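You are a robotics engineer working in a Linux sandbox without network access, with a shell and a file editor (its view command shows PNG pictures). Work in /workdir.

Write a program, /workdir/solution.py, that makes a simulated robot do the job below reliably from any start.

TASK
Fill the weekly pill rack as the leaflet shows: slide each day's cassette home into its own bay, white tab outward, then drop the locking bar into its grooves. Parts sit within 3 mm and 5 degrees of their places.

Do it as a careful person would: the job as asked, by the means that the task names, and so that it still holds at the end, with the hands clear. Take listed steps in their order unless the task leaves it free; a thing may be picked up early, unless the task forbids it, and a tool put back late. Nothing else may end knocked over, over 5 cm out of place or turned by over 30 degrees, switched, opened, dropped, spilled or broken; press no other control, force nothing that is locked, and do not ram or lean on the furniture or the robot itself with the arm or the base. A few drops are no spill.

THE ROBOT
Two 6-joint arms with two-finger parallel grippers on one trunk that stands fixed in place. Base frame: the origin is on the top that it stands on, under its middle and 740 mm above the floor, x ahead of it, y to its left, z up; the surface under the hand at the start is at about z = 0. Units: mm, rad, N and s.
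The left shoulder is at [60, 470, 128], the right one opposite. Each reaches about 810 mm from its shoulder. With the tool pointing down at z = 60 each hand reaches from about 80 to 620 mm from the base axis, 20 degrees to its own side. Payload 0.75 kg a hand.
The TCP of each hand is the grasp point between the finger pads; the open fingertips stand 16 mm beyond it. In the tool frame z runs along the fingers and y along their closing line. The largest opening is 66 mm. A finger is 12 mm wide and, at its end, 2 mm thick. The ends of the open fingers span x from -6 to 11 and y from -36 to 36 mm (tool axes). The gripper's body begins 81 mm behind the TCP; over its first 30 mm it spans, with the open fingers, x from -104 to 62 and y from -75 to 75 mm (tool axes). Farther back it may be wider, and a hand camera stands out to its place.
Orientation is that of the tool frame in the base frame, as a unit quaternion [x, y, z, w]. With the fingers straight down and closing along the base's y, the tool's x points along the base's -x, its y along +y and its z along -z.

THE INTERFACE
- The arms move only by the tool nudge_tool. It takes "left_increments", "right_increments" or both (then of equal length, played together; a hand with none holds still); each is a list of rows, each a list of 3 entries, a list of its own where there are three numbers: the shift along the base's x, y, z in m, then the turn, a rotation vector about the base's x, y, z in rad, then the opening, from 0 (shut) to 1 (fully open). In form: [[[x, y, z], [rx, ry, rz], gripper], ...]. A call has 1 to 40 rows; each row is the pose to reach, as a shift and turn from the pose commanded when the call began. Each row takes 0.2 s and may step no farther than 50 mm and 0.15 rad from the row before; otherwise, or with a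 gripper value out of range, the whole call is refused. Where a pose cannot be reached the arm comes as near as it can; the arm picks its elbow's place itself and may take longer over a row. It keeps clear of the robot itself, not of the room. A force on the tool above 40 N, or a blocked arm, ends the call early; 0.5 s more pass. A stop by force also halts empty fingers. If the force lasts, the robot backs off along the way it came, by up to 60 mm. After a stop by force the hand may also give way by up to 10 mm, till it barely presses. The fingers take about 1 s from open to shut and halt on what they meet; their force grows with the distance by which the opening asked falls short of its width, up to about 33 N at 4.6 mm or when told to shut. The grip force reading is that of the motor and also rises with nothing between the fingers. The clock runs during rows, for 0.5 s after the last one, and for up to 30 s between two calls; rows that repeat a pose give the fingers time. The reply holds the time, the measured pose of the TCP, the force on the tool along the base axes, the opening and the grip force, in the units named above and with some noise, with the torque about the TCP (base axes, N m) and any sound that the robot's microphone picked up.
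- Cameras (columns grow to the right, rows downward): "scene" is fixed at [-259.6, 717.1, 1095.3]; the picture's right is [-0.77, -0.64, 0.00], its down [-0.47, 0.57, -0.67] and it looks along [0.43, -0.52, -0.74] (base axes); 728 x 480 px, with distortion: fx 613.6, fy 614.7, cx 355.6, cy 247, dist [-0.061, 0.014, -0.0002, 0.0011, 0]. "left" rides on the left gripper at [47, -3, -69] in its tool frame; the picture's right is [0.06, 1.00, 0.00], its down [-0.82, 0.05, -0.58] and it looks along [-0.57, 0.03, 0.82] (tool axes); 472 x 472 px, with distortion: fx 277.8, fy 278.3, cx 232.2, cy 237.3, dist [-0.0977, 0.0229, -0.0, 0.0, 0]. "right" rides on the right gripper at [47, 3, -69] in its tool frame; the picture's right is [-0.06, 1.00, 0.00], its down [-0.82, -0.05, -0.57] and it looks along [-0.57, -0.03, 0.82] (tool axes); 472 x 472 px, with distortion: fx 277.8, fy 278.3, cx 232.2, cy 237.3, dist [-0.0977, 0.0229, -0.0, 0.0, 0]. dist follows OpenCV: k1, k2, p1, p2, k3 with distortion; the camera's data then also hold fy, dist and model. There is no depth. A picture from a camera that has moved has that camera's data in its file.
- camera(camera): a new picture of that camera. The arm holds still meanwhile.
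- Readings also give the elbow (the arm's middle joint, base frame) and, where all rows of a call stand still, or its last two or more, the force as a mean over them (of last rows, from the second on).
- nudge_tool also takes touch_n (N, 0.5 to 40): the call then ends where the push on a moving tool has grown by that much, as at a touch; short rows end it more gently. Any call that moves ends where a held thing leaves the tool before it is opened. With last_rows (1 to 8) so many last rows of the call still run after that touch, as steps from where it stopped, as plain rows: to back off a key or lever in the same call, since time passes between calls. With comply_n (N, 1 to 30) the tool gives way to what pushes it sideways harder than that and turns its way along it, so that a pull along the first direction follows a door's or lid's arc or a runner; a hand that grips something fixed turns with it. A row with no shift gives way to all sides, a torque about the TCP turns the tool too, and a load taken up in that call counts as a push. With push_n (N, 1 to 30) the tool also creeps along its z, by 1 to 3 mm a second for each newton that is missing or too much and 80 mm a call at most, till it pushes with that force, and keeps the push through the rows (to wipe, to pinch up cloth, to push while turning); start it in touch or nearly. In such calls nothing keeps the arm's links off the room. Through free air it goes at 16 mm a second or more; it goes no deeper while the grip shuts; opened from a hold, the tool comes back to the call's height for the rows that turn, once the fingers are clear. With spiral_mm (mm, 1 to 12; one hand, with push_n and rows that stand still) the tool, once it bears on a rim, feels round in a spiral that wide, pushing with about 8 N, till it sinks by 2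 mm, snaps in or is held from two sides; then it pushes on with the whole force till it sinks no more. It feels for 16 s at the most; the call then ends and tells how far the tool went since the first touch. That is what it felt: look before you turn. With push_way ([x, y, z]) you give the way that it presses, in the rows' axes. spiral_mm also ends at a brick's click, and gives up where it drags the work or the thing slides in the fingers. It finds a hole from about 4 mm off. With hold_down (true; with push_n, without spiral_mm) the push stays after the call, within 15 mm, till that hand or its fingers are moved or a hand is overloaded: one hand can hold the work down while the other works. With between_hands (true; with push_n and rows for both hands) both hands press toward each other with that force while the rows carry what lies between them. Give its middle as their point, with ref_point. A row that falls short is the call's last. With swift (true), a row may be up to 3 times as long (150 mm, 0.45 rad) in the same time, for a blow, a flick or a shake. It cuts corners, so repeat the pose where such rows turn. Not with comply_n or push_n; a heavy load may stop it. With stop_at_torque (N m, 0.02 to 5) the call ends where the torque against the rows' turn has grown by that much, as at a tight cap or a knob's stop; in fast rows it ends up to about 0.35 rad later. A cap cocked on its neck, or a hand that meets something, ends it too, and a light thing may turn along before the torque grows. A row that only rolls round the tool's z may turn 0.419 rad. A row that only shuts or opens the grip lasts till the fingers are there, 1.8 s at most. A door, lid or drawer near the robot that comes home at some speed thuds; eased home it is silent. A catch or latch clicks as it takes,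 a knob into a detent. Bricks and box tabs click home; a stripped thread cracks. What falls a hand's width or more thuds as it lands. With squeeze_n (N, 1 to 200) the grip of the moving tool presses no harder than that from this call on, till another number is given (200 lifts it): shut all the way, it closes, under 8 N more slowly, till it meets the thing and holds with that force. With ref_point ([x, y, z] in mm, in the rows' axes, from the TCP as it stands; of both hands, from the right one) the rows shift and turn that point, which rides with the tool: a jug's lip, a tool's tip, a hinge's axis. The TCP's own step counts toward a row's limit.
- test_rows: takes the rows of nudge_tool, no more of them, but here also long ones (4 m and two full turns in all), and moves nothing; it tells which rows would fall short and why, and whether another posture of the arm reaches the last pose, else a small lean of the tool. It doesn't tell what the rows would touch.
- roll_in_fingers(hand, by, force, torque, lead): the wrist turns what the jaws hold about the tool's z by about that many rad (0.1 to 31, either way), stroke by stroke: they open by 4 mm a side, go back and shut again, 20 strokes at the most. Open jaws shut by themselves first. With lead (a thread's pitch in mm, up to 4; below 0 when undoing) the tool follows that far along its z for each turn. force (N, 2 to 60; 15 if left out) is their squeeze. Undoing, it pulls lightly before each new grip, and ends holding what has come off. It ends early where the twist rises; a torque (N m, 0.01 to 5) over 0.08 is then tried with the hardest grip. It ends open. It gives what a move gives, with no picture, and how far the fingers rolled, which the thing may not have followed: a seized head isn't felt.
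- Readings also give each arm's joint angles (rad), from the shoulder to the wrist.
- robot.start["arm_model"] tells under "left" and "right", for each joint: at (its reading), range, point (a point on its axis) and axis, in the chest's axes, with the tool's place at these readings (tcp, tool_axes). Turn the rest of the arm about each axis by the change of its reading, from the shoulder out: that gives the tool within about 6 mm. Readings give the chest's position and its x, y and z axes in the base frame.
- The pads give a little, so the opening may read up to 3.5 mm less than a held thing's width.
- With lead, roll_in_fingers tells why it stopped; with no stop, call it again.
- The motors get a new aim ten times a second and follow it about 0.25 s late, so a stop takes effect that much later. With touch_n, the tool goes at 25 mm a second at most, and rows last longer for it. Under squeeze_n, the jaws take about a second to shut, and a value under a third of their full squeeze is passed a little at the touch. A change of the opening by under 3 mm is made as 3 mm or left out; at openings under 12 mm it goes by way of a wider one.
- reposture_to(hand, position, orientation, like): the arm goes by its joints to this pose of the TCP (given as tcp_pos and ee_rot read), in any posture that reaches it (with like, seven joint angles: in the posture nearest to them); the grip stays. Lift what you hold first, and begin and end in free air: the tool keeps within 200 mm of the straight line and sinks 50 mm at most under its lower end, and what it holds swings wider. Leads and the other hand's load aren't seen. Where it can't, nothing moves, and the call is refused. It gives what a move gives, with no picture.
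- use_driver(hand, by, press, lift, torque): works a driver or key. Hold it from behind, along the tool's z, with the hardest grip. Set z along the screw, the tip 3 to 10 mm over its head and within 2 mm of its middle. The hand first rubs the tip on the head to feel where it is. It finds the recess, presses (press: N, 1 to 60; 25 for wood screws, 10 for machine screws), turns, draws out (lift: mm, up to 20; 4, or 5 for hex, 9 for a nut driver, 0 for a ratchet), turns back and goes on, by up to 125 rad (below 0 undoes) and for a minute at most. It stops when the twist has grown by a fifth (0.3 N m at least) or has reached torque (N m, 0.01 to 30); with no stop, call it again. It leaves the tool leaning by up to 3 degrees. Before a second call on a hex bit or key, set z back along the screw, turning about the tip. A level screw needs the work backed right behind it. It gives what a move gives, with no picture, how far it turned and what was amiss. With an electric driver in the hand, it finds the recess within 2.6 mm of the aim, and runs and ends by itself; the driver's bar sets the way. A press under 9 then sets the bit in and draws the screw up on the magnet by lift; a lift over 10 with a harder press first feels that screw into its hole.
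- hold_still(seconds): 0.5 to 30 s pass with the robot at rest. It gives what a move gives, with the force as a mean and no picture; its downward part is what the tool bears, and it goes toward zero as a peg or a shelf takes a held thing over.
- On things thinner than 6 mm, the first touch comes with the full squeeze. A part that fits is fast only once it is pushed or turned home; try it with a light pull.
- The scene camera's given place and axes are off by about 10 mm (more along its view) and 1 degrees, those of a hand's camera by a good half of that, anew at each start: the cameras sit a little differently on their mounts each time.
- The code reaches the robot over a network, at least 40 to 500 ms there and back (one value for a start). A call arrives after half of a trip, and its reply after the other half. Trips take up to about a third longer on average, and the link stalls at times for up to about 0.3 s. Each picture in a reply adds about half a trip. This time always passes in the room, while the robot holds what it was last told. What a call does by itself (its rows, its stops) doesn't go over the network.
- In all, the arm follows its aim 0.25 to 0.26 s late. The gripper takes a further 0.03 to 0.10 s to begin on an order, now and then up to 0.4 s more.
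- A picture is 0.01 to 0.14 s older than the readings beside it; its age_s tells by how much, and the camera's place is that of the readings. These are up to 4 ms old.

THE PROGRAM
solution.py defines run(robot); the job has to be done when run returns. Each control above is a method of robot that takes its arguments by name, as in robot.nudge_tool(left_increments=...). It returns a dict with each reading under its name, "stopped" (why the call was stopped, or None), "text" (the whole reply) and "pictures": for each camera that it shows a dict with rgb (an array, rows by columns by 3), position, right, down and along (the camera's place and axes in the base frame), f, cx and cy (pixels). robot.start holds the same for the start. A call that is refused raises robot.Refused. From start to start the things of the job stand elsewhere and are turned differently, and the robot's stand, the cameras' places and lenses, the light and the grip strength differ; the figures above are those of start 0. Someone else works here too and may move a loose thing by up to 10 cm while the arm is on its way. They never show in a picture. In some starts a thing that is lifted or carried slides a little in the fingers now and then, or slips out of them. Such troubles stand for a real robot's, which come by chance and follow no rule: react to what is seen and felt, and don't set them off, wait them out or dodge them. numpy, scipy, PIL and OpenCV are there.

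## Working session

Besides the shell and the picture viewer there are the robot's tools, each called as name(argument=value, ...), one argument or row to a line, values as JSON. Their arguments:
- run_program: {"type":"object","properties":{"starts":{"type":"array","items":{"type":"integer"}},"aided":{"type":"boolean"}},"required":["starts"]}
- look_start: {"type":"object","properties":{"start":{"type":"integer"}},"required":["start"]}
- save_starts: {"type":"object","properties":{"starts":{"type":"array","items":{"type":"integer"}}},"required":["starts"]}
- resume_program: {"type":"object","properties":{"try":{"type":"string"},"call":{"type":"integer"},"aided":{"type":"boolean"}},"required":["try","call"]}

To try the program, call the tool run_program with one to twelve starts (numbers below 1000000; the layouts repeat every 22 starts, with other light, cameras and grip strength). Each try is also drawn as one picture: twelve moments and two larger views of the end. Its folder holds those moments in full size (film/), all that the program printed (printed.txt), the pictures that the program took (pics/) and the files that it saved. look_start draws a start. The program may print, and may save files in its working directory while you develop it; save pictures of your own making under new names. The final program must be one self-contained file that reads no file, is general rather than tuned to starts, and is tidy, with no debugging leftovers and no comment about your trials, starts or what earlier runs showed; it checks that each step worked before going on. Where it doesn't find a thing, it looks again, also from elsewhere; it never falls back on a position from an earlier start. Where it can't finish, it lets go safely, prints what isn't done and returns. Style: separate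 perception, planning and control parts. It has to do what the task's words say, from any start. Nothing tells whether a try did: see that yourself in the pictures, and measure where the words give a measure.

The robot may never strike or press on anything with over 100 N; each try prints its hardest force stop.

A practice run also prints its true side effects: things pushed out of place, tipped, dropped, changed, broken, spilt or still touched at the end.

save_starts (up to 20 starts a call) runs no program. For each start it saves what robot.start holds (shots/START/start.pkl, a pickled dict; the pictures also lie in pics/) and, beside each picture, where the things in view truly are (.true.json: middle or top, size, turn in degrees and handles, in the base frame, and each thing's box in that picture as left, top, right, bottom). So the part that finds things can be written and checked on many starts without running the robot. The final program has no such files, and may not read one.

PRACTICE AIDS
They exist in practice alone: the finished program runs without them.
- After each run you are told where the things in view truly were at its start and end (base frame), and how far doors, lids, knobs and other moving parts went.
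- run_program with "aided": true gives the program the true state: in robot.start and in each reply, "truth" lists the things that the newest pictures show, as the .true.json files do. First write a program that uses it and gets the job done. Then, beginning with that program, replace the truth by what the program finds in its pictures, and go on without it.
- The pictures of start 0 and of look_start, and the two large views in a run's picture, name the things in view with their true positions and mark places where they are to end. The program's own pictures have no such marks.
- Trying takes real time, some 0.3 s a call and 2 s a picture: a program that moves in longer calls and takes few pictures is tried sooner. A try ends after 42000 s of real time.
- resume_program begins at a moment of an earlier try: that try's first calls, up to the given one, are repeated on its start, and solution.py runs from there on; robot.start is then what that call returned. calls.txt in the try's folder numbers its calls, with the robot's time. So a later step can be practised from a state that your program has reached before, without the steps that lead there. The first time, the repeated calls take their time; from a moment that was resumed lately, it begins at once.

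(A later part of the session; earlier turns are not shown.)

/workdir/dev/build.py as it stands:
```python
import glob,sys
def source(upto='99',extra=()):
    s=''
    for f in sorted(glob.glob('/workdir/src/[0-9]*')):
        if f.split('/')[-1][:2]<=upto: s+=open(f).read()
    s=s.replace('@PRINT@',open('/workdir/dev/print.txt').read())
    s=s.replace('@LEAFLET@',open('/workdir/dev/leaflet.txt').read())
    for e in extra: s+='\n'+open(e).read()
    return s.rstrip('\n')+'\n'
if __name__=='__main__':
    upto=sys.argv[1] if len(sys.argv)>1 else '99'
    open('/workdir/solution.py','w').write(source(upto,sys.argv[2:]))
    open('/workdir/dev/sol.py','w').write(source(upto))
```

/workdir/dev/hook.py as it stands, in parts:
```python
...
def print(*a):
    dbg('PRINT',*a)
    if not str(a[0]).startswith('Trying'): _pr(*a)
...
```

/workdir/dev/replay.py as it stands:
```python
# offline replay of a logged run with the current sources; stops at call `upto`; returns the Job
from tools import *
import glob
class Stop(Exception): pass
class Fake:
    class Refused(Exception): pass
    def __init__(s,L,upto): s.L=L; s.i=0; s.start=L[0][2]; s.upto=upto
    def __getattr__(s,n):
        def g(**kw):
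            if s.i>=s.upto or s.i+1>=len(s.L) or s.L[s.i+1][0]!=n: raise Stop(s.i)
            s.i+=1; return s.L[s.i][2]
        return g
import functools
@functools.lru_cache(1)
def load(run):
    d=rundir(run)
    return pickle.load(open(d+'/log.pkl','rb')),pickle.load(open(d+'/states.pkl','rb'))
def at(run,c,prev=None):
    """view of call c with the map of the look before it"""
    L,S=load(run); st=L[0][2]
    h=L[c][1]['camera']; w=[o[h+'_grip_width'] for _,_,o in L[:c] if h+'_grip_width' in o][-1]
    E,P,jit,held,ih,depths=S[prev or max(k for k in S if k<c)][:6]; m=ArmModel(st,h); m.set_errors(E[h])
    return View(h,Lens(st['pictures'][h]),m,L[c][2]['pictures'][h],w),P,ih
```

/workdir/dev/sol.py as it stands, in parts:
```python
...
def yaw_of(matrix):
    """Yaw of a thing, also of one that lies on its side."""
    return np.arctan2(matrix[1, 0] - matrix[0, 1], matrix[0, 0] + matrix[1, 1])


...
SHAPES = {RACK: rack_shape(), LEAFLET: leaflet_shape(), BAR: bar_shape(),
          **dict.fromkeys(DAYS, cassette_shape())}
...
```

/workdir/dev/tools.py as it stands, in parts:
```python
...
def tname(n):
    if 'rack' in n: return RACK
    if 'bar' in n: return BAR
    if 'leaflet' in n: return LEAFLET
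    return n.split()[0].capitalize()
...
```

```bash
cd /workdir && cat src/80_task.py
```

```text
# ======================================================================================
# Task
# ======================================================================================

SQUEEZE = {**dict.fromkeys(DAYS, 22), BAR: 30}
SURVEY = {"right": [(470, -120), (270, -130), (400, -380), (150, -230), (330, -540), (130, -60)],
          "left": [(330, 0), (470, 190), (250, 210), (480, 360), (130, 130), (280, 400)]}
ROD_ENDS = np.array([[-BAR_HALF, 0, 0], [BAR_HALF, 0, 0]])
MOST_STEPS, MOST_TROUBLES = 160, 30


class Job:
    def __init__(self, robot):
        self.robot = robot
        models = {hand: ArmModel(robot.start, hand) for hand in HANDS}
        self.arms = {hand: Arm(robot, hand, models[hand]) for hand in HANDS}
        self.lenses = {hand: Lens(robot.start["pictures"][hand]) for hand in HANDS}
        self.world = Map(models)
        self.watcher, self.planner = Watcher(self.world), Planner(models, self.world.poses)
        self.failures = collections.Counter()  # of tries at a thing, so that the next is another
        self.depths = {}  # how far along its bay each cassette is that has been slid in
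        self.unchecked = set()  # parts in the rack that have not been measured since they moved
        self.bays_checked = False
        self.rack_moved = np.eye(4)  # by the hands, in all

    # ---- moving and looking ----

    def load(self, arm):
        return apply(arm.in_hand, SHAPES[arm.held].skin) if arm.held else None

    def body(self, arm):
        """Points on a hand and on what it holds, in the tool frame."""
        if arm.held:
            return np.r_[hand_points(arm.width), self.load(arm)]
        return hand_points(max(arm.width, arm.opening))

    def check(self, arm, done=True):
        if arm.held and arm.width < arm.grasp.width - 8:
            name = arm.held
            self.let_go(arm, FULL_OPENING / 2)
            self.watcher.doubted.add(name)
            raise Trouble(f"the {name} slipped out of the fingers")
        if not done:
            raise Trouble(f"the {arm.hand} arm was stopped")

    def move(self, arm, *targets, **options):
        self.check(arm, arm.straight(*targets, **options))

    def travel(self, arm, target):
        self.check(arm, arm.swing_through(
            self.planner.route(arm.hand, arm.tool, target, self.body(arm), self.load(arm))))

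    def park(self, arm):
        rest = tool_pose(arm.model.built.shoulder + (230, 0, 60), 0)
        if separation(arm.tool, rest)[0] > 40:
            self.travel(arm, rest)

    def go(self, arm, target):
        """Travel to a pose, with the other arm out of the way."""
        for other in self.arms.values():
            if other is not arm:
                self.park(other)
        self.travel(arm, target)

    def hands_near(self, name):
        spot = self.world.poses[name][:3, 3]
        return sorted(HANDS, key=lambda hand: np.linalg.norm(self.arms[hand].tool[:3, 3] - spot))

    def take_view(self, arm):
        picture = self.robot.camera(camera=arm.hand)["pictures"][arm.hand]
        return View(arm.hand, self.lenses[arm.hand], arm.model, picture, arm.width)

    def look(self, arm):
        """Take a picture and update the map; returns the things seen, a held one included."""
        if not arm.held and arm.opening < FULL_OPENING:
            arm.grip(FULL_OPENING)
        self.world.begin_view(self.take_view(arm))
        in_hand = self.watcher.in_hand(arm.held, arm.in_hand) if arm.held else None
        if in_hand is None:
            return self.watcher.see(arm.held, arm.in_hand)
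        arm.in_hand = in_hand
        return self.watcher.see(arm.held, in_hand) | {arm.held}

    def look_again(self, arm, name, touched=False):
        """Make sure of the thing that a hand is about to work on, and of what the hand holds."""
        before = self.world.poses[name]
        self.world.loosen(name, *((3.0, 0.02) if touched or name != RACK else (0.3, 0.002)))
        seen = self.look(arm)
        if name not in seen:
            self.watcher.doubted.add(name)
            raise Trouble(f"the {name} is not where it was")
        if remoteness(before, self.world.poses[name]) > 25 and not touched:
            raise Trouble(f"the {name} has to be approached anew")
        if arm.held and arm.held not in seen:
            raise Trouble(f"the {arm.held} has turned in the fingers")

    def look_at(self, spot, distance, hands=HANDS, choice=0):
        """Look at a spot on the table with the nearer hand that can."""
        spot = np.r_[spot, 10]
        for hand in sorted(hands, key=lambda hand: np.linalg.norm(
                self.arms[hand].model.built.shoulder - spot)):
            tools = list(itertools.islice(self.planner.viewpoints(hand, spot, distance), choice + 1))
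            if tools:
                self.go(self.arms[hand], tools[-1])
                self.look(self.arms[hand])
                return

    def calibrate_cameras(self):
        """Each camera's mount follows from where it sees its own fingers."""
        for arm in self.arms.values():
            for opening in (30, 48, FULL_OPENING):
                arm.grip(opening)
                self.world.begin_view(self.take_view(arm))
                fit = fit_fingers(self.world.view)
                if fit.matched > 0.7:
                    self.world.add_fingers(fit)

    def missing(self):
        return [name for name in self.watcher.loose if name not in self.world.poses]

    def follow_hints(self, choice):
        for name in self.missing():
            for spot in self.watcher.hints.pop(name, [])[::-1][:3]:
                for distance in (260, 380):
                    if name not in self.world.poses:
                        self.look_at(spot, distance, choice=choice)

    def find_everything(self):
        """Look where missing things were glimpsed, then all over, each time from elsewhere."""
        for round_ in range(3):
            if LEAFLET in self.world.poses:
                self.follow_hints(3 * round_)
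            for hand, spots in SURVEY.items():
                for spot in spots:
                    if self.missing():
                        self.look_at(spot, 400 - 50 * round_, [hand], choice=3 * round_)
            self.follow_hints(3 * round_ + 1)
        if self.missing():
            raise Trouble("not found: " + ", ".join(self.missing()))

    # ---- taking and laying down ----

    def pick(self, name, hand, grasp):
        arm, poses = self.arms[hand], self.world.poses
        self.failures[name] += 1
        self.go(arm, shift(z=HOVER) @ poses[name] @ grasp.tool)
        self.look_again(arm, name)
        target = poses[name] @ grasp.tool
        opening = self.planner.opening_for(hand, name, target, spare=0.2, leeway=LEEWAYS[-1])
        if not opening:
            raise Trouble(f"there is no room for the fingers at the {name}")
        arm.grip(opening)
        self.move(arm, shift(z=HOVER - 12) @ target, shift(z=2) @ target)
        if not arm.held_back:
            arm.settle(target, FINGERTIP, 1.5, tries=3)
        if arm.held_back:
            self.watcher.doubted.add(name)
            raise Trouble(f"the fingers met something above the {name}")
        arm.grip(0, squeeze_n=SQUEEZE[name])
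        if not -5 < arm.width - grasp.width < 6:
            arm.grip(opening)
            self.watcher.doubted.add(name)
            raise Trouble(f"the fingers did not close on the {name}")
        # The pads centre the thing and square it up; the rest stays as it lay.
        offset = to_motion(inverse(target) @ arm.tool) * (1, 0, 1, 0, 1, 0)
        arm.held, arm.grasp, arm.in_hand = name, grasp, inverse(grasp.held @ from_motion(offset))
        arm.taken_from = poses.pop(name)
        self.watcher.loose.remove(name)
        free = self.planner.way_out(apply(arm.tool, self.load(arm))) @ arm.tool
        self.move(arm, *[free] * bool(remoteness(free, arm.tool) > 1), shift(z=CARRY_HEIGHT - 6) @ free)

    def let_go(self, arm, opening):
        """Open the fingers; what they held is then a loose thing again."""
        name, where = arm.held, arm.tool @ arm.in_hand
        arm.held = None
        arm.grip(opening)
        self.watcher.loose.append(name)
        self.world.put(name, footprint(where), ON_TABLE / 100)

    def lay_down(self, arm, place):
        name = arm.held
        self.go(arm, shift(z=CARRY_HEIGHT) @ place @ inverse(arm.in_hand))
        self.look(arm)
        target = place @ inverse(arm.in_hand)
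        if self.planner.clearance(apply(target, self.body(arm))) < 2:
            raise Trouble(f"the place for the {name} is not free any more")
        self.move(arm, shift(z=6) @ target, shift(z=-0.5) @ target)
        self.let_go(arm, width_of(name) + 12)
        self.move(arm, shift(z=HOVER) @ arm.tool)
        if name not in self.look(arm):
            self.watcher.doubted.add(name)

    def carry(self, name, hand, grasp, place):
        self.pick(name, hand, grasp)
        self.lay_down(self.arms[hand], place)
        del self.failures[name]

    def picks(self, name, ways=None, leeway=0):
        """The best ways to take a thing; after failures, others come first."""
        picks = collections.deque(itertools.islice(self.planner.picks(
            name, self.world.poses[name], ways, 0.7 if leeway else 1, leeway), 24))
        picks.rotate(-(self.failures[name] ** 2 // 3))
        return list(picks)

    def relocate(self, name, in_the_way):
        """Bring a thing to a place from which it can be put in, or at least work it free."""
        for leeway in LEEWAYS if self.failures[name] < 7 else ():
            if plan := self.planner.relocation(name, self.picks(name, None, leeway), in_the_way):
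                return self.carry(name, *plan)
        gaps = self.planner.gaps(apply(self.world.poses[name], SHAPES[name].skin), [name])
        for other in sorted(set(gaps) & set(PARTS), key=gaps.get):
            plan = gaps[other] < 40 and self.planner.relocation(other, self.picks(other), True)
            if plan:
                return self.carry(other, *plan)
        del self.failures[name]
        shove = name in DAYS and self.planner.freeing_shove(self.hands_near(name), name)
        if not shove:
            raise Trouble(f"no way to move the {name}")
        self.shove(name, *shove)

    def fetch(self, name):
        """Take a thing so that it can be put in; None if something had to be moved first."""
        ways = list(self.planner.fitting_ways(name))
        if self.clear_lane(name, ways[0][1]):
            return None
        for hand, grasp in self.picks(name, ways) if self.failures[name] < 4 else ():
            self.pick(name, hand, grasp)
            return self.arms[hand]
        return self.relocate(name, in_the_way=False)

    def clear_lane(self, name, grasp):
        """Move a part that lies where a thing is to be put in; False if there is none."""
        for other, gap in self.planner.lane_gaps(name, grasp).items():
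            if other in PARTS and gap < 8:
                self.relocate(other, in_the_way=True)
                return True
        return False

    # ---- pushing ----

    def push(self, name, hand, stroke):
        """Make a stroke that is given in the frame of a thing."""
        arm, expected = self.arms[hand], footprint(self.world.poses[name])
        self.go(arm, expected @ stroke.at(stroke.start, STROKE_HOVER))
        self.look_again(arm, name)
        where = footprint(self.world.poses[name])
        arm.grip(0, squeeze_n=8)
        self.move(arm, where @ stroke.at(stroke.start, 3))
        if not arm.held_back:
            arm.settle(where @ stroke.at(stroke.start), FINGERTIP, 1.2, tries=3)
        if arm.held_back:
            raise Trouble("the fingers met something before a push")
        self.move(arm, where @ stroke.at(stroke.end - 4), step=10)
        self.move(arm, where @ stroke.at(stroke.end), step=2, learn=False)
        self.move(arm, where @ stroke.at(stroke.end - 6, 4),
                  where @ stroke.at(stroke.end - 16, STROKE_HOVER))

    def shove(self, name, hand, stroke, move):
        """Push a thing along the table, and see where it has got to."""
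        if self.watcher.bar_in:
            self.unchecked.add(BAR)
        self.push(name, hand, stroke)
        before = self.world.poses[name]
        self.watcher.lose(name)
        self.watcher.hints[name] = [(before @ move)[:2, 3]]
        self.find_everything()
        if name == RACK:
            self.rack_moved = self.rack_moved @ inverse(before) @ self.world.poses[RACK]

    def make_room(self, names):
        """Shove the rack to where the hands can work at it."""
        target = self.planner.rack_place(names)
        for _ in range(8):
            shove = self.planner.shove_toward(self.hands_near(RACK), target)
            if not shove:
                break
            self.shove(RACK, *shove)
            if self.planner.workable(names, spare=1.2):
                return
        raise Trouble("the rack could not be shoved far enough")

    def rack_is_back(self):
        return (separation(np.eye(4), self.rack_moved) < (35, 0.3)).all()

    # ---- working at the rack ----

    def in_rack(self, arm):
        """The held thing's pose in the rack's frame, by the newest picture."""
        tool = self.world.camera() @ inverse(arm.model.mount)
        return inverse(self.world.poses[RACK]) @ tool @ arm.in_hand

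    def holding_at(self, arm, where):
        """The tool pose that brings the held thing to a pose in the rack's frame."""
        return self.world.poses[RACK] @ where @ inverse(arm.in_hand)

    def look_at_rack(self, arm, touched=False):
        before = self.world.poses[RACK]
        self.look_again(arm, RACK, touched)
        if touched:
            self.rack_moved = self.rack_moved @ inverse(before) @ self.world.poses[RACK]

    def inspect(self, x, measure):
        """Measure something at the rack's front, from one viewpoint after another."""
        views = list(self.planner.rack_viewpoints(self.hands_near(RACK), x))
        for hand, tool in views[min(self.failures[RACK] % 4, len(views) - 1)::4][:3]:
            self.failures[RACK] += 1
            self.go(self.arms[hand], tool)
            self.look_at_rack(self.arms[hand], touched=True)
            self.failures[RACK] -= 1
            if measure():
                return True
        return False

    def line_up(self, arm, where, points, tolerance):
        """Bring points of the held thing to where a pose in the rack's frame has them."""
        for _ in range(4):
            arm.settle(self.holding_at(arm, where), apply(arm.in_hand, points), 0.8 * tolerance)
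            self.check(arm)
            self.look_at_rack(arm)
            miss = np.linalg.norm(apply(self.in_rack(arm), points) - apply(where, points), axis=-1)
            if miss.max() < tolerance:
                return

    def leave_in_rack(self, arm):
        name = arm.held
        self.let_go(arm, width_of(name) + 10)
        self.watcher.loose.remove(name)
        self.world.forget(name)
        self.unchecked.add(name)
        self.move(arm, shift(z=HOVER) @ arm.tool)
        self.look_at_rack(arm, touched=True)

    def verify(self, name):
        """Measure a part in the rack; one that does not show there has to be looked for."""
        x, measure = (0, self.measure_bar) if name == BAR else (
            bay_x(name), functools.partial(self.measure_depth, name))
        if not self.inspect(x, measure):
            self.unchecked.remove(name)
            self.depths.pop(name, None)
            self.watcher.bar_in &= name != BAR
            self.watcher.loose.append(name)
            self.watcher.lose(name)
            self.watcher.hints[name] = [apply(self.world.poses[RACK], (x, -90, 0))[:2]]
            raise Trouble(f"the {name} does not show in its place")

    # ---- the cassettes ----

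    def enter_bay(self, arm, day):
        """One corner of the nose goes in first and is laid against its wall, then the other."""
        self.line_up(arm, at_bay(day, -7, -2, 1.5, ENTRY_YAW), NOSE * Y, 1.5)
        way = ((-4, -2, -1.5, ENTRY_YAW), (0.5, -2, -1.5, ENTRY_YAW), (1.5, 2.5, -1.5, ENTRY_YAW),
               (8, 2, -1.2, 0.8 * ENTRY_YAW))
        self.move(arm, *(self.holding_at(arm, at_bay(day, *place)) for place in way),
                  step=3, learn=False)
        self.look_at_rack(arm, touched=True)
        x, y, _ = apply(self.in_rack(arm), NOSE * Y)
        return y > MOUTH + 2.5 and abs(x - bay_x(day)) < 8

    def slide_in(self, arm, day):
        def bay(*place):
            return self.holding_at(arm, at_bay(day, *place))

        self.go(arm, bay(-12, -1, 40, ENTRY_YAW))
        self.look_at_rack(arm)
        self.move(arm, bay(-12, -1, 5, ENTRY_YAW))
        try:
            for _ in range(4):
                if self.enter_bay(arm, day):
                    break
                self.move(arm, bay(-8, 0, 2, ENTRY_YAW))
            else:
                raise Trouble(f"the {day} cassette does not enter its bay")
            # On the floor it slides; against the cover it would take the light rack along.
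            low = -0.8 - max(apply(self.in_rack(arm), NOSE * Y)[2] - FLOOR, 0)
            self.move(arm, bay(14, 0, low, 0.03, 0.012), bay(SLID_IN, 0, low, 0, 0.005),
                      step=5, learn=False)
        except Trouble:
            if arm.held:
                arm.straight(bay(-14, 0, 2, ENTRY_YAW / 2), learn=False)
            raise
        self.depths[day] = MOUTH + SLID_IN - NOSE
        self.leave_in_rack(arm)
        self.measure_depth(day)

    def measure_depth(self, day):
        where = self.watcher.in_bay(day, self.depths[day] - np.arange(0, 30, 5))
        if where is None:
            where = self.watcher.in_bay(day, np.arange(MOUTH - NOSE, HOME + 3, 5))
        if where is not None:
            self.depths[day] = where[1, 3]
            self.unchecked.remove(day)
        return where is not None

    def push_home(self, day):
        way = self.planner.stroke(self.hands_near(RACK), RACK, cassette_strokes(day, self.depths[day]))
        if not way:
            return self.clear_lane(day, grasps_of(day)[0]) or self.make_room(self.undone())
        self.unchecked.add(day)
        self.bays_checked = False
        self.push(RACK, *way)
        self.depths[day] = HOME - 2

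    def is_home(self, day):
        return self.depths.get(day, -np.inf) > HOME - 1.7

    # ---- the locking bar ----

    def enter_grooves(self, arm):
        """The leaning bar's lower edge dips in, is drawn to the grooves' front, and rights itself."""
        self.line_up(arm, at_grooves(-2.5, 4, BAR_LEAN), ROD_ENDS, 1.0)
        way = ((2.5, 3, BAR_LEAN, 0), (3, 2, BAR_LEAN, 1.5), (3, 1, BAR_LEAN, -1.5),
               (4, -1.5, BAR_LEAN, 0.5), (5, -1.5, BAR_LEAN / 2), (8, -1.5, 0))
        self.move(arm, *(self.holding_at(arm, at_grooves(*place)) for place in way),
                  step=4, learn=False)
        self.look_at_rack(arm, touched=True)
        return apply(self.in_rack(arm), ROD_ENDS)[:, 2].max() < POST_TOP - 2.5

    def seat_bar(self, arm):
        def grooves(*place):
            return self.holding_at(arm, at_grooves(*place))

        self.go(arm, grooves(-20, 9, BAR_LEAN))
        self.look_at_rack(arm)
        for _ in range(5):
            self.move(arm, grooves(-6, 5, BAR_LEAN))
            if self.enter_grooves(arm):
                break
            self.move(arm, shift(z=12) @ arm.tool)
        else:
            raise Trouble("the locking bar does not enter its grooves")
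        self.move(arm, grooves(SEATED - 1), step=5, learn=False)
        self.watcher.bar_in = True
        self.leave_in_rack(arm)
        self.measure_bar()

    def measure_bar(self):
        where = self.watcher.in_grooves()
        if where is not None and np.abs(
                apply(where, ROD_ENDS) - apply(at_grooves(SEATED), ROD_ENDS)).max() < 2.5:
            self.unchecked.remove(BAR)
        return BAR not in self.unchecked

    # ---- the whole job ----

    def undone(self):
        return [name for name in PARTS if name in self.unchecked
                or not (self.watcher.bar_in if name == BAR else self.is_home(name))]

    def recover(self):
        """Empty the hands, and find whatever is missing or in doubt."""
        for arm in self.arms.values():
            if arm.held:
                self.lay_down(arm, self.planner.resting_place(
                    arm.hand, arm.held, arm.grasp, arm.in_hand, self.body(arm), arm.taken_from))
        while self.watcher.doubted:
            self.watcher.lose(self.watcher.doubted.pop())
        self.find_everything()

    def step(self):
        """Take the next step that the leaflet's order calls for."""
        name = self.undone()[0]
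        if name in self.unchecked:
            self.verify(name)
        elif name in self.depths:
            self.push_home(name)
        elif name == BAR and not self.bays_checked:
            self.unchecked.update(DAYS)
            self.bays_checked = True
        elif not self.planner.workable([name]):
            self.make_room(self.undone())
        elif arm := self.fetch(name):
            if name == BAR:
                self.seat_bar(arm)
            else:
                self.slide_in(arm, name)

    def restore_rack(self):
        """Give the rack a shove toward where it stood; False if it is there or none helps."""
        shove = not self.rack_is_back() and self.planner.shove_toward(
            self.hands_near(RACK), self.world.poses[RACK] @ inverse(self.rack_moved))
        if shove:
            self.shove(RACK, *shove)
        return bool(shove)

    def work(self):
        self.calibrate_cameras()
        troubles = collections.Counter()  # by the number of parts that were in the rack
        for _ in range(MOST_STEPS):
            try:
                self.recover()
                if self.undone():
                    self.step()
                elif not self.restore_rack():
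                    return
            except (Trouble, self.robot.Refused, LookupError, ValueError) as trouble:
                if troubles.total() >= MOST_TROUBLES:
                    raise
                print(f"Trying again: {trouble}.")
                troubles[len(self.depths)] += 1
                if troubles[len(self.depths)] % 5 == 0:  # the map itself may be wrong
                    self.world.distrust()
                    self.watcher.doubted |= set(self.watcher.loose) - {LEAFLET}

    def withdraw(self, arm):
        """Leave a hand empty and clear of everything."""
        if arm.held:
            lowest = apply(arm.tool, self.load(arm))[:, 2].min()
            arm.straight(shift(z=-lowest) @ arm.tool, touch_n=8)
            self.let_go(arm, width_of(arm.held) + 12)
        self.park(arm)


def run(robot):
    job = Job(robot)
    for part in (job.work, *(functools.partial(job.withdraw, arm) for arm in job.arms.values())):
        try:
            part()
        except Exception as trouble:  # whatever happens, the hands are still to be cleared
            print(f"Gave up: {trouble}.")
    undone = job.undone()
    print("Not done: " + ", ".join(undone) + "." if undone else "The rack is filled and locked.")
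    if not job.rack_is_back():
        print("The rack is not back where it stood.")
```

```bash
cd /workdir && python dev/build.py 99 dev/rec.py dev/hook.py && cat dev/hook.py dev/rec.py dev/t31.py dev/sum.py dev/judge.py
```

```text
def _wrap(cls,n,show=None):
    f=getattr(cls,n)
    def g(self,*a,**k):
        d=' '.join(x if isinstance(x,str) else getattr(x,'hand','') for x in a)
        r=self.robot; old=r.tag; r.tag=n+' '+d; dbg('>',n,d,'call',len(r.log)-1)
        try: return f(self,*a,**k)
        except Trouble as e:
            if not hasattr(e,'told'): e.told=1; dbg('!! Trouble',e,'call',len(r.log)-1)
            raise
        finally: r.tag=old
    setattr(cls,n,g)
for _n in 'pick lay_down slide_in push_home seat_bar shove verify stand_up'.split():
    if hasattr(Job,_n): _wrap(Job,_n)
_look=Job.look
def _l(self,arm):
    r=self.robot; before=set(self.world.poses); ih=arm.in_hand
    try: seen=_look(self,arm)
    finally: r.states[len(r.log)-1]=({h:m.errors for h,m in self.world.models.items()},dict(self.world.poses),self.world.jitter,arm.held,arm.in_hand,dict(self.depths),self.world.covariance.astype('f4'))
    s='  look#%d %s %s'%(len(r.log)-1,arm.hand[0],','.join(n[:3] for n in seen))
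    if before-set(self.world.poses): s+=' LOST '+str(before-set(self.world.poses))
    if arm.held:
        s+=' slid '+str((to_motion(inverse(ih)@arm.in_hand)*[1,1,1,1e3,1e3,1e3]).round(1))
        if RACK in seen and not r.tag.startswith('lay'):
            w=self.in_rack(arm)
            if arm.held in DAYS: s+=' nose '+str((to_motion(w@shift(0,NOSE))*[1,1,1,1e3,1e3,1e3]-[bay_x(arm.held),MOUTH,FLOOR,0,0,0]).round(1))
            else: s+=' bar '+str((to_motion(w)*[1,1,1,1e3,1e3,1e3]-[0,GROOVE,POST_TOP,0,0,0]).round(1))
    dbg(s); return seen
Job.look=_l
_md=Job.measure_depth
def _m(self,day,*a):
    r=_md(self,day,*a); dbg('  depth',day,round(self.depths.get(day,-999),1),'rack',self.world.poses[RACK][:2,3].round(1),round(np.degrees(yaw_of(self.world.poses[RACK])),1)); return r
Job.measure_depth=_m
_ig=Watcher.in_grooves
def _g(self):
    w=_ig(self); dbg('  grooves',None if w is None else (to_motion(w)*[1,1,1,1e3,1e3,1e3]).round(1)); return w
Watcher.in_grooves=_g
_st=Arm.swing_through
def _s(self,vias):
    r=_st(self,vias); e=to_motion(self.tool@inverse(vias[-1])); m=(self.tool-vias[-1])[:3,3]
    dbg('  swing',self.hand[0],len(vias),'z',round(max(v[2,3] for v in vias[:-1])),'miss',m.round(1),(e[3:]*1e3).round()); return r
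Arm.swing_through=_s
_pr=print
def print(*a):
    dbg('PRINT',*a)
    if not str(a[0]).startswith('Trying'): _pr(*a)
def dbg(*a): _pr(*a,file=_dbg,flush=True)
_run0=run
def run(robot):
    robot=Rec(robot)
    try: _run0(robot)
    finally: robot.save()
MOST_TROUBLES=8
import pickle as _pk
class Rec:
    def __init__(s,robot):
        s.r=robot; s.start=robot.start; s.log=[('start',{},robot.start)]; s.Refused=robot.Refused; s.tag=''; s.states={}
    def __getattr__(s,n):
        f=getattr(s.r,n)
        def g(**kw):
            o=f(**kw); s.log.append((n,dict(kw,tag=s.tag),o)); return o
        return g
    def save(s): _pk.dump(s.log,open('log.pkl','wb')); _pk.dump(s.states,open('states.pkl','wb'))
def tname(n):
    if 'rack' in n: return RACK
    if 'bar' in n: return BAR
    if 'leaflet' in n: return LEAFLET
    return n.split()[0].capitalize()
def truth_poses(tr):
    return {tname(t['name']):shift(0,0,t['foot_top_z'][0])@flat_pose(t['centre'][0],t['centre'][1],np.radians(t['yaw'])) for t in tr}
_dbg=open('dbg.txt','w')
def dbg(*a): print(*a,file=_dbg,flush=True)
np.set_printoptions(precision=2,suppress=True,linewidth=170)
# t31.py RUN : rack fits at the true pose and one bay off, and whether the search finds it
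from look import *
from multiprocessing import Pool
run=sys.argv[1]; L,S=load(run); cs=sorted(S)
def one(c):
    n=min((k for k in cs if RACK in S[k][1] and k>=c),default=cs[-2])
    W,wa,v,held,ih=before(run,c)
    if held or v.hand!=sys.argv[2]: return
    W.put(RACK,S[n][1][RACK],ON_TABLE/200); W.begin_view(v); where,U=W.expect(RACK); share,pts,dist=wa._share_in_view(RACK,where)
    if share<.3: return
    r=[]
    for x in (0,-32,32): f=wa._fit(RACK,[where@shift(x)],U,[12]); r+=[f.matched,f.likeness]
    true=W.poses.pop(RACK); g=[remoteness(true,q)<25 for q in rack_guesses(v,W.camera())]
    return [c,share,dist,r[0],r[1],max(r[2],r[4]),max(r[3],r[5]),any(g)]
with Pool(2) as p: A=np.array([r for r in p.map(one,[c for c in cs if c>30][::int(sys.argv[3])]) if r])
print(len(A),'true m',np.percentile(A[:,3],[0,10,50]),'like',np.percentile(A[:,4],[0,10,25,50]),'false m',np.percentile(A[:,5],[50,100]),'like',np.percentile(A[:,6],[50,90,100]),'guessed',A[:,7].mean().round(2))
print([(int(a[0]),round(float(a[4]),2),int(a[7])) for a in A if a[4]<.86])
# summary of runs: python dev/sum.py RUN [v]
import sys,glob,re,pickle
for d in sorted(glob.glob('/workdir/runs/'+sys.argv[1]+'*'),key=lambda d:(d.split('/')[-1][:3],int(d.split('start')[1]))):
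    try: T=open(d+'/dbg.txt').read().split('\n')
    except OSError: continue
    seq=''; n=0
    for l in T:
        if l.startswith('> '):
            w=l.split(); k=w[1]
            seq+={'pick':' '+w[2][:2]+('' if k!='pick' else w[-3][0]),'lay_down':'L','slide_in':'S','push_home':'P','seat_bar':'B','shove':' shove'+w[2][:2],'verify':'v'}.get(k,' '+k)
        if 'slid' in l and ('nose' in l or 'bar [' in l): seq+='.'
        if l.startswith('PRINT Trying'): seq+='!'
    print(d.split('/')[-1],seq)
    for l in T:
        if l.startswith('!!') or l.startswith('PRINT Gave'): print('    ',l[3:].replace('Trouble ',''))
# judge.py RUN : final places from the logged truth (aided debug runs)
from replay import *
for d in sorted(glob.glob('/workdir/runs/%s_*'%sys.argv[1])):
    L=pickle.load(open(d+'/log.pkl','rb')); rel={}
    for _,_,o in L:
        T=truth_poses(o.get('truth',[]))
        if RACK in T: rel.update({n:inverse(T[RACK])@p for n,p in T.items() if n in PARTS})
    e=[separation(rel[n],shift(0,GROOVE,FLOOR) if n==BAR else shift(bay_x(n),HOME,FLOOR)) for n in PARTS if n in rel]
    print(d.split('_')[-1],len(e),(np.max(e,0)*[1,57.3]).round(1),end='; ')
```

run_program(
  starts=[75,82],
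  aided=true,
)

```text
start 75: the program ran to its end; ended at 2425 s after 947 calls; force stops 0; side effects: none; picture: runs/025_start75/film.png
truly, at the start (base frame, mm): weekly pill rack middle [343.0, -141.0, 16.0], turned 179.0 degrees; monday pill cassette middle [402.0, -397.0, 11.0], turned -104.0 degrees; tuesday pill cassette middle [314.0, 255.0, 11.0], turned -81.0 degrees; wednesday pill cassette middle [360.0, -565.0, 11.0], turned 8.0 degrees; thursday pill cassette middle [309.0, 25.0, 11.0], turned 155.0 degrees; friday pill cassette middle [198.0, -400.0, 11.0], turned -149.0 degrees; saturday pill cassette middle [167.0, 153.0, 11.0], turned 53.0 degrees; sunday pill cassette middle [325.0, -320.0, 11.0], turned 92.0 degrees; locking bar middle [447.0, 194.0, 22.0], turned -67.0 degrees; leaflet middle [598.0, -158.0, 133.0], turned -86.0 degrees
truly, at the end (base frame, mm): weekly pill rack middle [337.0, -178.0, 16.0], turned 180.0 degrees; monday pill cassette middle [434.0, -186.0, 17.0], turned 180.0 degrees; tuesday pill cassette middle [402.0, -186.0, 17.0], turned 180.0 degrees; wednesday pill cassette middle [369.0, -186.0, 17.0], turned 180.0 degrees; thursday pill cassette middle [337.0, -186.0, 17.0], turned 180.0 degrees; friday pill cassette middle [305.0, -186.0, 17.0], turned 180.0 degrees; saturday pill cassette middle [273.0, -185.0, 17.0], turned 180.0 degrees; sunday pill cassette middle [251.0, -55.0, 11.0], turned 174.0 degrees; locking bar middle [447.0, 194.0, 22.0], turned -67.0 degrees; leaflet middle [598.0, -158.0, 133.0], turned -86.0 degrees
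Gave up: the rack is not where it was.
Not done: Sunday, locking bar.
The rack is not back where it stood.

start 82: the program ran to its end; ended at 943 s after 374 calls; force stops 0; side effects: none; picture: runs/025_start82/film.png
truly, at the start (base frame, mm): weekly pill rack middle [387.0, -81.0, 16.0], turned -87.0 degrees; monday pill cassette middle [208.0, -235.0, 11.0], turned -49.0 degrees; tuesday pill cassette middle [109.0, 189.0, 11.0], turned -168.0 degrees; wednesday pill cassette middle [425.0, -258.0, 11.0], turned -96.0 degrees; thursday pill cassette middle [183.0, -96.0, 11.0], turned 95.0 degrees; friday pill cassette middle [490.0, -93.0, 11.0], turned 2.0 degrees; saturday pill cassette middle [213.0, 98.0, 11.0], turned 41.0 degrees; sunday pill cassette middle [361.0, -353.0, 11.0], turned 95.0 degrees; locking bar middle [442.0, 204.0, 22.0], turned -93.0 degrees; leaflet middle [628.0, -87.0, 133.0], turned -89.0 degrees
truly, at the end (base frame, mm): weekly pill rack middle [398.0, -83.0, 16.0], turned -85.0 degrees; monday pill cassette middle [397.0, 14.0, 17.0], turned -85.0 degrees; tuesday pill cassette middle [400.0, -18.0, 17.0], turned -85.0 degrees; wednesday pill cassette middle [403.0, -50.0, 17.0], turned -85.0 degrees; thursday pill cassette middle [405.0, -82.0, 17.0], turned -85.0 degrees; friday pill cassette middle [408.0, -114.0, 17.0], turned -85.0 degrees; saturday pill cassette middle [411.0, -146.0, 17.0], turned -85.0 degrees; sunday pill cassette middle [414.0, -178.0, 17.0], turned -85.0 degrees; locking bar middle [343.0, -88.0, 28.0], turned -85.0 degrees
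The rack is filled and locked.
```

```bash
cd /workdir && python dev/sum.py 025 && cat dev/look.py dev/show.py && grep -n -B6 '^!!' runs/025_start75/dbg.txt | cut -c1-150 | head -90
```

```text
025_start75  shovera Mor! MorS....PvPv TulL TurS......Pv WerS.!L WerS...Pv ThlL ThrS....Pv FrrL FrrS....Pv SalS...Pv SurL SurL! SurL Sur! SurL SurL SurL SurL SurL SurL SurL Sur! SurL SurL SurL! SurL Sur! SurL SurL SurL SurL SurL SurL SurL SurL SurL SurL SurL SurL! SurL SurL SurL SurL SurS..
     the Monday slipped out of the fingers call 66
     the rack is not where it was call 191
     the Sunday slipped out of the fingers call 413
     the Sunday has to be approached anew call 454
     the Sunday has to be approached anew call 566
     the Sunday slipped out of the fingers call 605
     the Sunday slipped out of the fingers call 631
     the Sunday slipped out of the fingers call 855
     the rack is not where it was call 944
     NT Gave up: the rack is not where it was.
025_start82  MorS...Pv TulS....Pv Thr! ThrL WerS...Pv ThrS...Pv FrrL FrrS....Pv SarS...Pv SurS...Pvvvvvvvv lolL lorB......
     the Thursday has to be approached anew call 110
# look.py run call : redo one look from the state of the look before, telling each fit
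from replay import *
@functools.lru_cache(4)
def lens_of(run,h): return Lens(load(run)[0][0][2]["pictures"][h])
def before(run,c):
    L,S=load(run); st=L[0][2]; p=max(k for k in S if k<c); h=L[c][1]['camera']; w=[o[h+'_grip_width'] for _,_,o in L[:c] if h+'_grip_width' in o][-1]
    E,P,jit,held,ih,depths,C=S[p]; M={k:ArmModel(st,k) for k in HANDS}
    for k in M: M[k].set_errors(E[k])
    W=Map(M); W.poses=dict(P); W.covariance=C.astype(float); wa=Watcher(W)
    if S[c][3]!=held:
        held=S[c][3]; ih=held and inverse(grasps_of(held)[0].held)
    for n in [held,*S[c][5]]:
        if n: W.poses.pop(n,None); wa.loose.remove(n)
    return W,wa,View(h,lens_of(run,h),M[h],L[c][2]['pictures'][h],w),held,ih
def spy():
    ft=sol.fit_thing
    def s(view,n,g,U,reach=6,*a,**k):
        f=ft(view,n,g,U,reach,*a,**k); print(' ',n[:4],'r%.0f seen %.2f m %.2f like %.2f'%(reach,f.seen,f.matched,f.likeness),(to_motion(inverse(g)@f.pose)*[1,1,1,1e3,1e3,1e3]).round(1)); return f
    sol.fit_thing=s
    su=Map.surprise
    def s2(self,n,f): r=su(self,n,f); print('  surprise %.1f'%r); return r
    Map.surprise=s2
if __name__=='__main__':
    W,wa,v,held,ih=before(sys.argv[1],int(sys.argv[2])); spy()
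    if held and 'ih' in sys.argv: ih=load(sys.argv[1])[1][int(sys.argv[2])][4]@shift(0,0,0)
    W.loosen(RACK,.3,.002); W.begin_view(v); print(wa.see(held,ih))
    if held: print(wa.in_hand(held,ih) is not None)
# usage: show.py run scale call call ...
from tools import *
import glob
d=rundir(sys.argv[1])
L=pickle.load(open(d+'/log.pkl','rb')); S=pickle.load(open(d+'/states.pkl','rb')); st=L[0][2]
ims=[];lab=[]
for c in map(int,sys.argv[3:]):
    h=L[c][1]['camera']; w=[o[h+'_grip_width'] for _,_,o in L[:c] if h+'_grip_width' in o][-1]
    E,P,jit,held,ih,depths=S[c][:6]; m=ArmModel(st,h); m.set_errors(E[h])
    v=View(h,Lens(st['pictures'][h]),m,L[c][2]['pictures'][h],w); C=inverse(v.camera@from_motion(jit))
    items=[(SHAPES[n],C@p) for n,p in P.items()]
    if held: items.append((SHAPES[held],inverse(m.mount)@ih))
    if RACK in P: items+=[(SHAPES[n],C@P[RACK]@shift(bay_x(n),y,FLOOR)) for n,y in depths.items()]
    ims.append(draw(v,items)); lab.append(str(c))
mont(ims,'/workdir/v/a.png',min(len(ims),4),float(sys.argv[2])/2,labels=lab)
38-  swing l 5 z 274 miss [ 0.3 -0.5 -2.7] [5. 4. 1.]
39-  look#57 l Thu,Tue,Sat,lea,loc,rac
40-> pick Monday right  call 57
41-  swing l 5 z 271 miss [ 0.1 -0.1  1. ] [ 3. -7. -2.]
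42-  swing r 5 z 190 miss [-0.8 -0.1 -1.7] [-2.  7.  1.]
43-  look#60 r Mon
44:!! Trouble the Monday slipped out of the fingers call 66
--
107-  swing r 5 z 218 miss [-1.4 -1.  -2.4] [-9. -6. 11.]
108-  look#176 r Fri,Sun,Wed
109-> slide_in right Wednesday call 182
110-  swing r 6 z 76 miss [-1.  -0.5  2. ] [-4. 12.  0.]
111-  look#185 r Wed,Thu,rac,Sun slid [ -0.2  -1.3  -1.7 -42.5   0.2  -0.1] nose [  0.3 -12.6  39.4 -58.  -16.1 168.5]
112-  look#190 r Wed slid [ 0.   0.1  0.5 11.8 -0.3 -0.6]
113:!! Trouble the rack is not where it was call 191
--
239-  look#404 r Sun,lea
240-> pick Sunday right  call 404
241-  swing r 5 z 158 miss [ 0.3  0.5 -1.4] [ 8. -2.  1.]
242-  look#406 r Sun
243-> lay_down right  call 411
244-  swing r 5 z 71 miss [-2.8 17.9  0.5] [  158. -1544.  2239.]
245:!! Trouble the Sunday slipped out of the fingers call 413
--
273-  swing l 5 z 274 miss [ 4.5 -1.4 -4.1] [  9.   9. -13.]
274-  look#451 l loc,Sun,rac,lea
275-> pick Sunday right  call 451
276-  swing l 5 z 270 miss [-0.9 -3.1  0.9] [  3. -16.   3.]
277-  swing r 5 z 189 miss [-1.8 -1.4 -4.9] [-7. 25. -1.]
278-  look#454 r Sun,rac
279:!! Trouble the Sunday has to be approached anew call 454
--
341-  look#562 r 
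342-  swing r 5 z 160 miss [-1.6 -1.6  1.2] [ -9. -10. -11.]
343-  look#564 r Sun,rac
344-> pick Sunday right  call 564
345-  swing r 5 z 162 miss [ 2.   0.1 -2. ] [-2. -3.  1.]
346-  look#566 r Sun
347:!! Trouble the Sunday has to be approached anew call 566
--
366-  look#597 r Sun,rac
367-> pick Sunday right  call 597
368-  swing r 5 z 161 miss [ 3.2 -0.6  0.3] [ -2. -17.  -1.]
369-  look#599 r Sun
370-> lay_down right  call 603
371-  swing r 5 z 72 miss [ 5.6 23.6  3.3] [-711.   96.   67.]
372:!! Trouble the Sunday slipped out of the fingers call 605
--
382-  look#622 r lea
383-  swing r 5 z 161 miss [-4.4 -0.1 -0.3] [-13.  -0. -16.]
384-  look#624 r Sun,rac,lea
385-> pick Sunday right  call 624
386-  swing r 5 z 160 miss [ 2.7 -2.2 -2.9] [-3.  6. -0.]
387-  look#626 r Sun
388:!! Trouble the Sunday slipped out of the fingers call 631
--
532-  look#847 r Sun,rac
533-> pick Sunday right  call 847
534-  swing r 5 z 160 miss [ 2.2 -2.6 -1.6] [-1.  0.  1.]
535-  look#849 r Sun
536-> lay_down right  call 853
537-  swing r 5 z 72 miss [ 0.6 -2.9  0.4] [  3. -30.   3.]
538:!! Trouble the Sunday slipped out of the fingers call 855
--
578-  look#923 r Sun
579-> slide_in right Sunday call 928
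580-  swing r 6 z 73 miss [3.5 1.3 4.6] [ 48.  -1. -26.]
581-  look#930 r Sun,rac slid [ -0.4  -0.3  -5.1 -64.   -4.5   0.1] nose [  -1.6  -13.9   35.6 -131.7   -1.3 -196.5]
582-  look#937 r Sun,rac slid [-0.1  0.2  0.7 15.7  0.6 -0.2] nose [  -0.9  -13.2    1.4  -35.6   13.  -172.1]
583-  look#943 r Sun slid [-0.   0.1  0.2  7.4  0.5 -0.8]
584:!! Trouble the rack is not where it was call 944
```

```bash
cd /workdir/dev && cat replay.py && cat > t32.py <<'E'
# t32.py RUN NAME a b: map vs truth of a thing
from replay import *
L,S=load(sys.argv[1]); n=[k for k in SHAPES if k.lower().startswith(sys.argv[2])][0]
for c in sorted(S):
    if int(sys.argv[3])<=c<=int(sys.argv[4]):
        T=[t for t in L[c][2].get('truth',[]) if tname(t['name'])==n]; P=S[c][1].get(n)
        print(c,L[c][1]['camera'][0],L[c][1]['tag'][:9],'map',None if P is None else (P[:3,3].round(),round(np.degrees(yaw_of(P))),P[2,:3].round(2)),'true',T and (np.round(T[0]['centre']),T[0]['yaw'],T[0]['foot_top_z']))
E
python t32.py 025.75 sun 380 500
```

```text
# offline replay of a logged run with the current sources; stops at call `upto`; returns the Job
from tools import *
import glob
class Stop(Exception): pass
class Fake:
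    class Refused(Exception): pass
    def __init__(s,L,upto): s.L=L; s.i=0; s.start=L[0][2]; s.upto=upto
    def __getattr__(s,n):
        def g(**kw):
            if s.i>=s.upto or s.i+1>=len(s.L) or s.L[s.i+1][0]!=n: raise Stop(s.i)
            s.i+=1; return s.L[s.i][2]
        return g
import functools
@functools.lru_cache(1)
def load(run):
    d=rundir(run)
    return pickle.load(open(d+'/log.pkl','rb')),pickle.load(open(d+'/states.pkl','rb'))
def at(run,c,prev=None):
    """view of call c with the map of the look before it"""
    L,S=load(run); st=L[0][2]
    h=L[c][1]['camera']; w=[o[h+'_grip_width'] for _,_,o in L[:c] if h+'_grip_width' in o][-1]
    E,P,jit,held,ih,depths=S[prev or max(k for k in S if k<c)][:6]; m=ArmModel(st,h); m.set_errors(E[h])
    return View(h,Lens(st['pictures'][h]),m,L[c][2]['pictures'][h],w),P,ih
387 l verify Sa map (array([ 326., -322.,   23.]), 62, array([ 0.01,  0.  , -1.  ])) true (array([ 325., -320.,   11.]), 92.0, [0.0, 22.0])
390 r pick Sund map (array([ 326., -324.,   23.]), 59, array([ 0.,  0., -1.])) true (array([ 325., -320.,   11.]), 92.0, [0.0, 22.0])
397 r lay_down  map None true (array([ 320., -336.,   61.]), 60.0, [43.0, 79.0])
402 r lay_down  map (array([ 317., -348.,    0.]), 60, array([0., 0., 1.])) true (array([ 321., -335.,   11.]), 53.0, [0.0, 22.0])
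404 r  map (array([ 321., -339.,   24.]), 122, array([ 0.02, -0.01, -1.  ])) true (array([ 321., -335.,   11.]), 53.0, [0.0, 22.0])
406 r pick Sund map (array([ 323., -339.,   23.]), -119, array([-0., -0., -1.])) true (array([ 321., -335.,   11.]), 53.0, [0.0, 22.0])
416 r  map (array([ 303., -302.,   16.]), -82, array([ 1.  , -0.01,  0.02])) true (array([ 302., -288.,   14.]), -28.0, [0.0, 28.0])
418 r pick Sund map (array([ 303., -302.,   14.]), -83, array([1.  , 0.  , 0.02])) true (array([ 302., -288.,   14.]), -28.0, [0.0, 28.0])
427 r lay_down  map None true (array([ 305., -317.,   63.]), -92.0, [44.0, 81.0])
432 r lay_down  map (array([ 300., -326.,    0.]), -91, array([0., 0., 1.])) true (array([ 301., -300.,   14.]), 82.0, [0.0, 28.0])
434 r  map (array([ 309., -293.,   10.]), 93, array([ 1.  , -0.06,  0.07])) true (array([ 301., -300.,   14.]), 82.0, [0.0, 28.0])
436 r  map (array([ 309., -292.,   12.]), 93, array([ 1.  , -0.06,  0.05])) true (array([ 301., -300.,   14.]), 82.0, [0.0, 28.0])
438 r  map (array([ 309., -292.,   12.]), 93, array([ 1.  , -0.05,  0.06])) true (array([ 301., -300.,   14.]), 82.0, [0.0, 28.0])
440 r  map (array([ 309., -292.,   11.]), 92, array([ 1.  , -0.05,  0.05])) true (array([ 301., -300.,   14.]), 82.0, [0.0, 28.0])
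442 r  map (array([ 309., -292.,   12.]), 92, array([ 1.  , -0.04,  0.05])) true (array([ 301., -300.,   14.]), 82.0, [0.0, 28.0])
444 r  map (array([ 309., -292.,   12.]), 92, array([ 1.  , -0.04,  0.05])) true (array([ 301., -300.,   14.]), 82.0, [0.0, 28.0])
446 r  map (array([ 308., -292.,   13.]), 91, array([ 1.  , -0.03,  0.04])) true (array([ 301., -300.,   14.]), 82.0, [0.0, 28.0])
448 r  map (array([ 308., -292.,   12.]), 91, array([ 1.  , -0.03,  0.04])) true (array([ 301., -300.,   14.]), 82.0, [0.0, 28.0])
451 l  map (array([ 308., -292.,   13.]), 91, array([ 1.  , -0.02,  0.04])) true (array([ 301., -300.,   14.]), 82.0, [0.0, 28.0])
454 r pick Sund map (array([ 301., -292.,   14.]), -91, array([-1.  , -0.01,  0.02])) true (array([ 301., -300.,   14.]), 82.0, [0.0, 28.0])
456 r pick Sund map (array([ 300., -292.,   14.]), -91, array([-1.  , -0.01,  0.01])) true (array([ 301., -300.,   14.]), 82.0, [0.0, 28.0])
463 r lay_down  map None true (array([ 302., -380.,   58.]), 89.0, [41.0, 76.0])
468 r lay_down  map (array([ 300., -373.,    0.]), -91, array([0., 0., 1.])) true (array([ 301., -395.,   14.]), -57.0, [0.0, 28.0])
470 r  map (array([ 300., -408.,   12.]), -92, array([1.  , 0.01, 0.01])) true (array([ 301., -395.,   14.]), -57.0, [0.0, 28.0])
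472 r pick Sund map (array([ 300., -408.,   14.]), -92, array([1.  , 0.  , 0.01])) true (array([ 301., -395.,   14.]), -57.0, [0.0, 28.0])
479 r lay_down  map None true (array([ 303., -397.,   61.]), -91.0, [43.0, 79.0])
484 r lay_down  map (array([ 302., -407.,    0.]), -91, array([0., 0., 1.])) true (array([ 304., -380.,   14.]), -31.0, [0.0, 28.0])
486 r  map (array([ 301., -394.,   16.]), -89, array([ 1.  , -0.03,  0.03])) true (array([ 304., -380.,   14.]), -31.0, [0.0, 28.0])
488 r pick Sund map (array([ 303., -394.,   14.]), -91, array([ 1.  , -0.01,  0.02])) true (array([ 304., -380.,   14.]), -31.0, [0.0, 28.0])
496 r lay_down  map None true (array([ 304., -397.,   61.]), -92.0, [42.0, 80.0])
```

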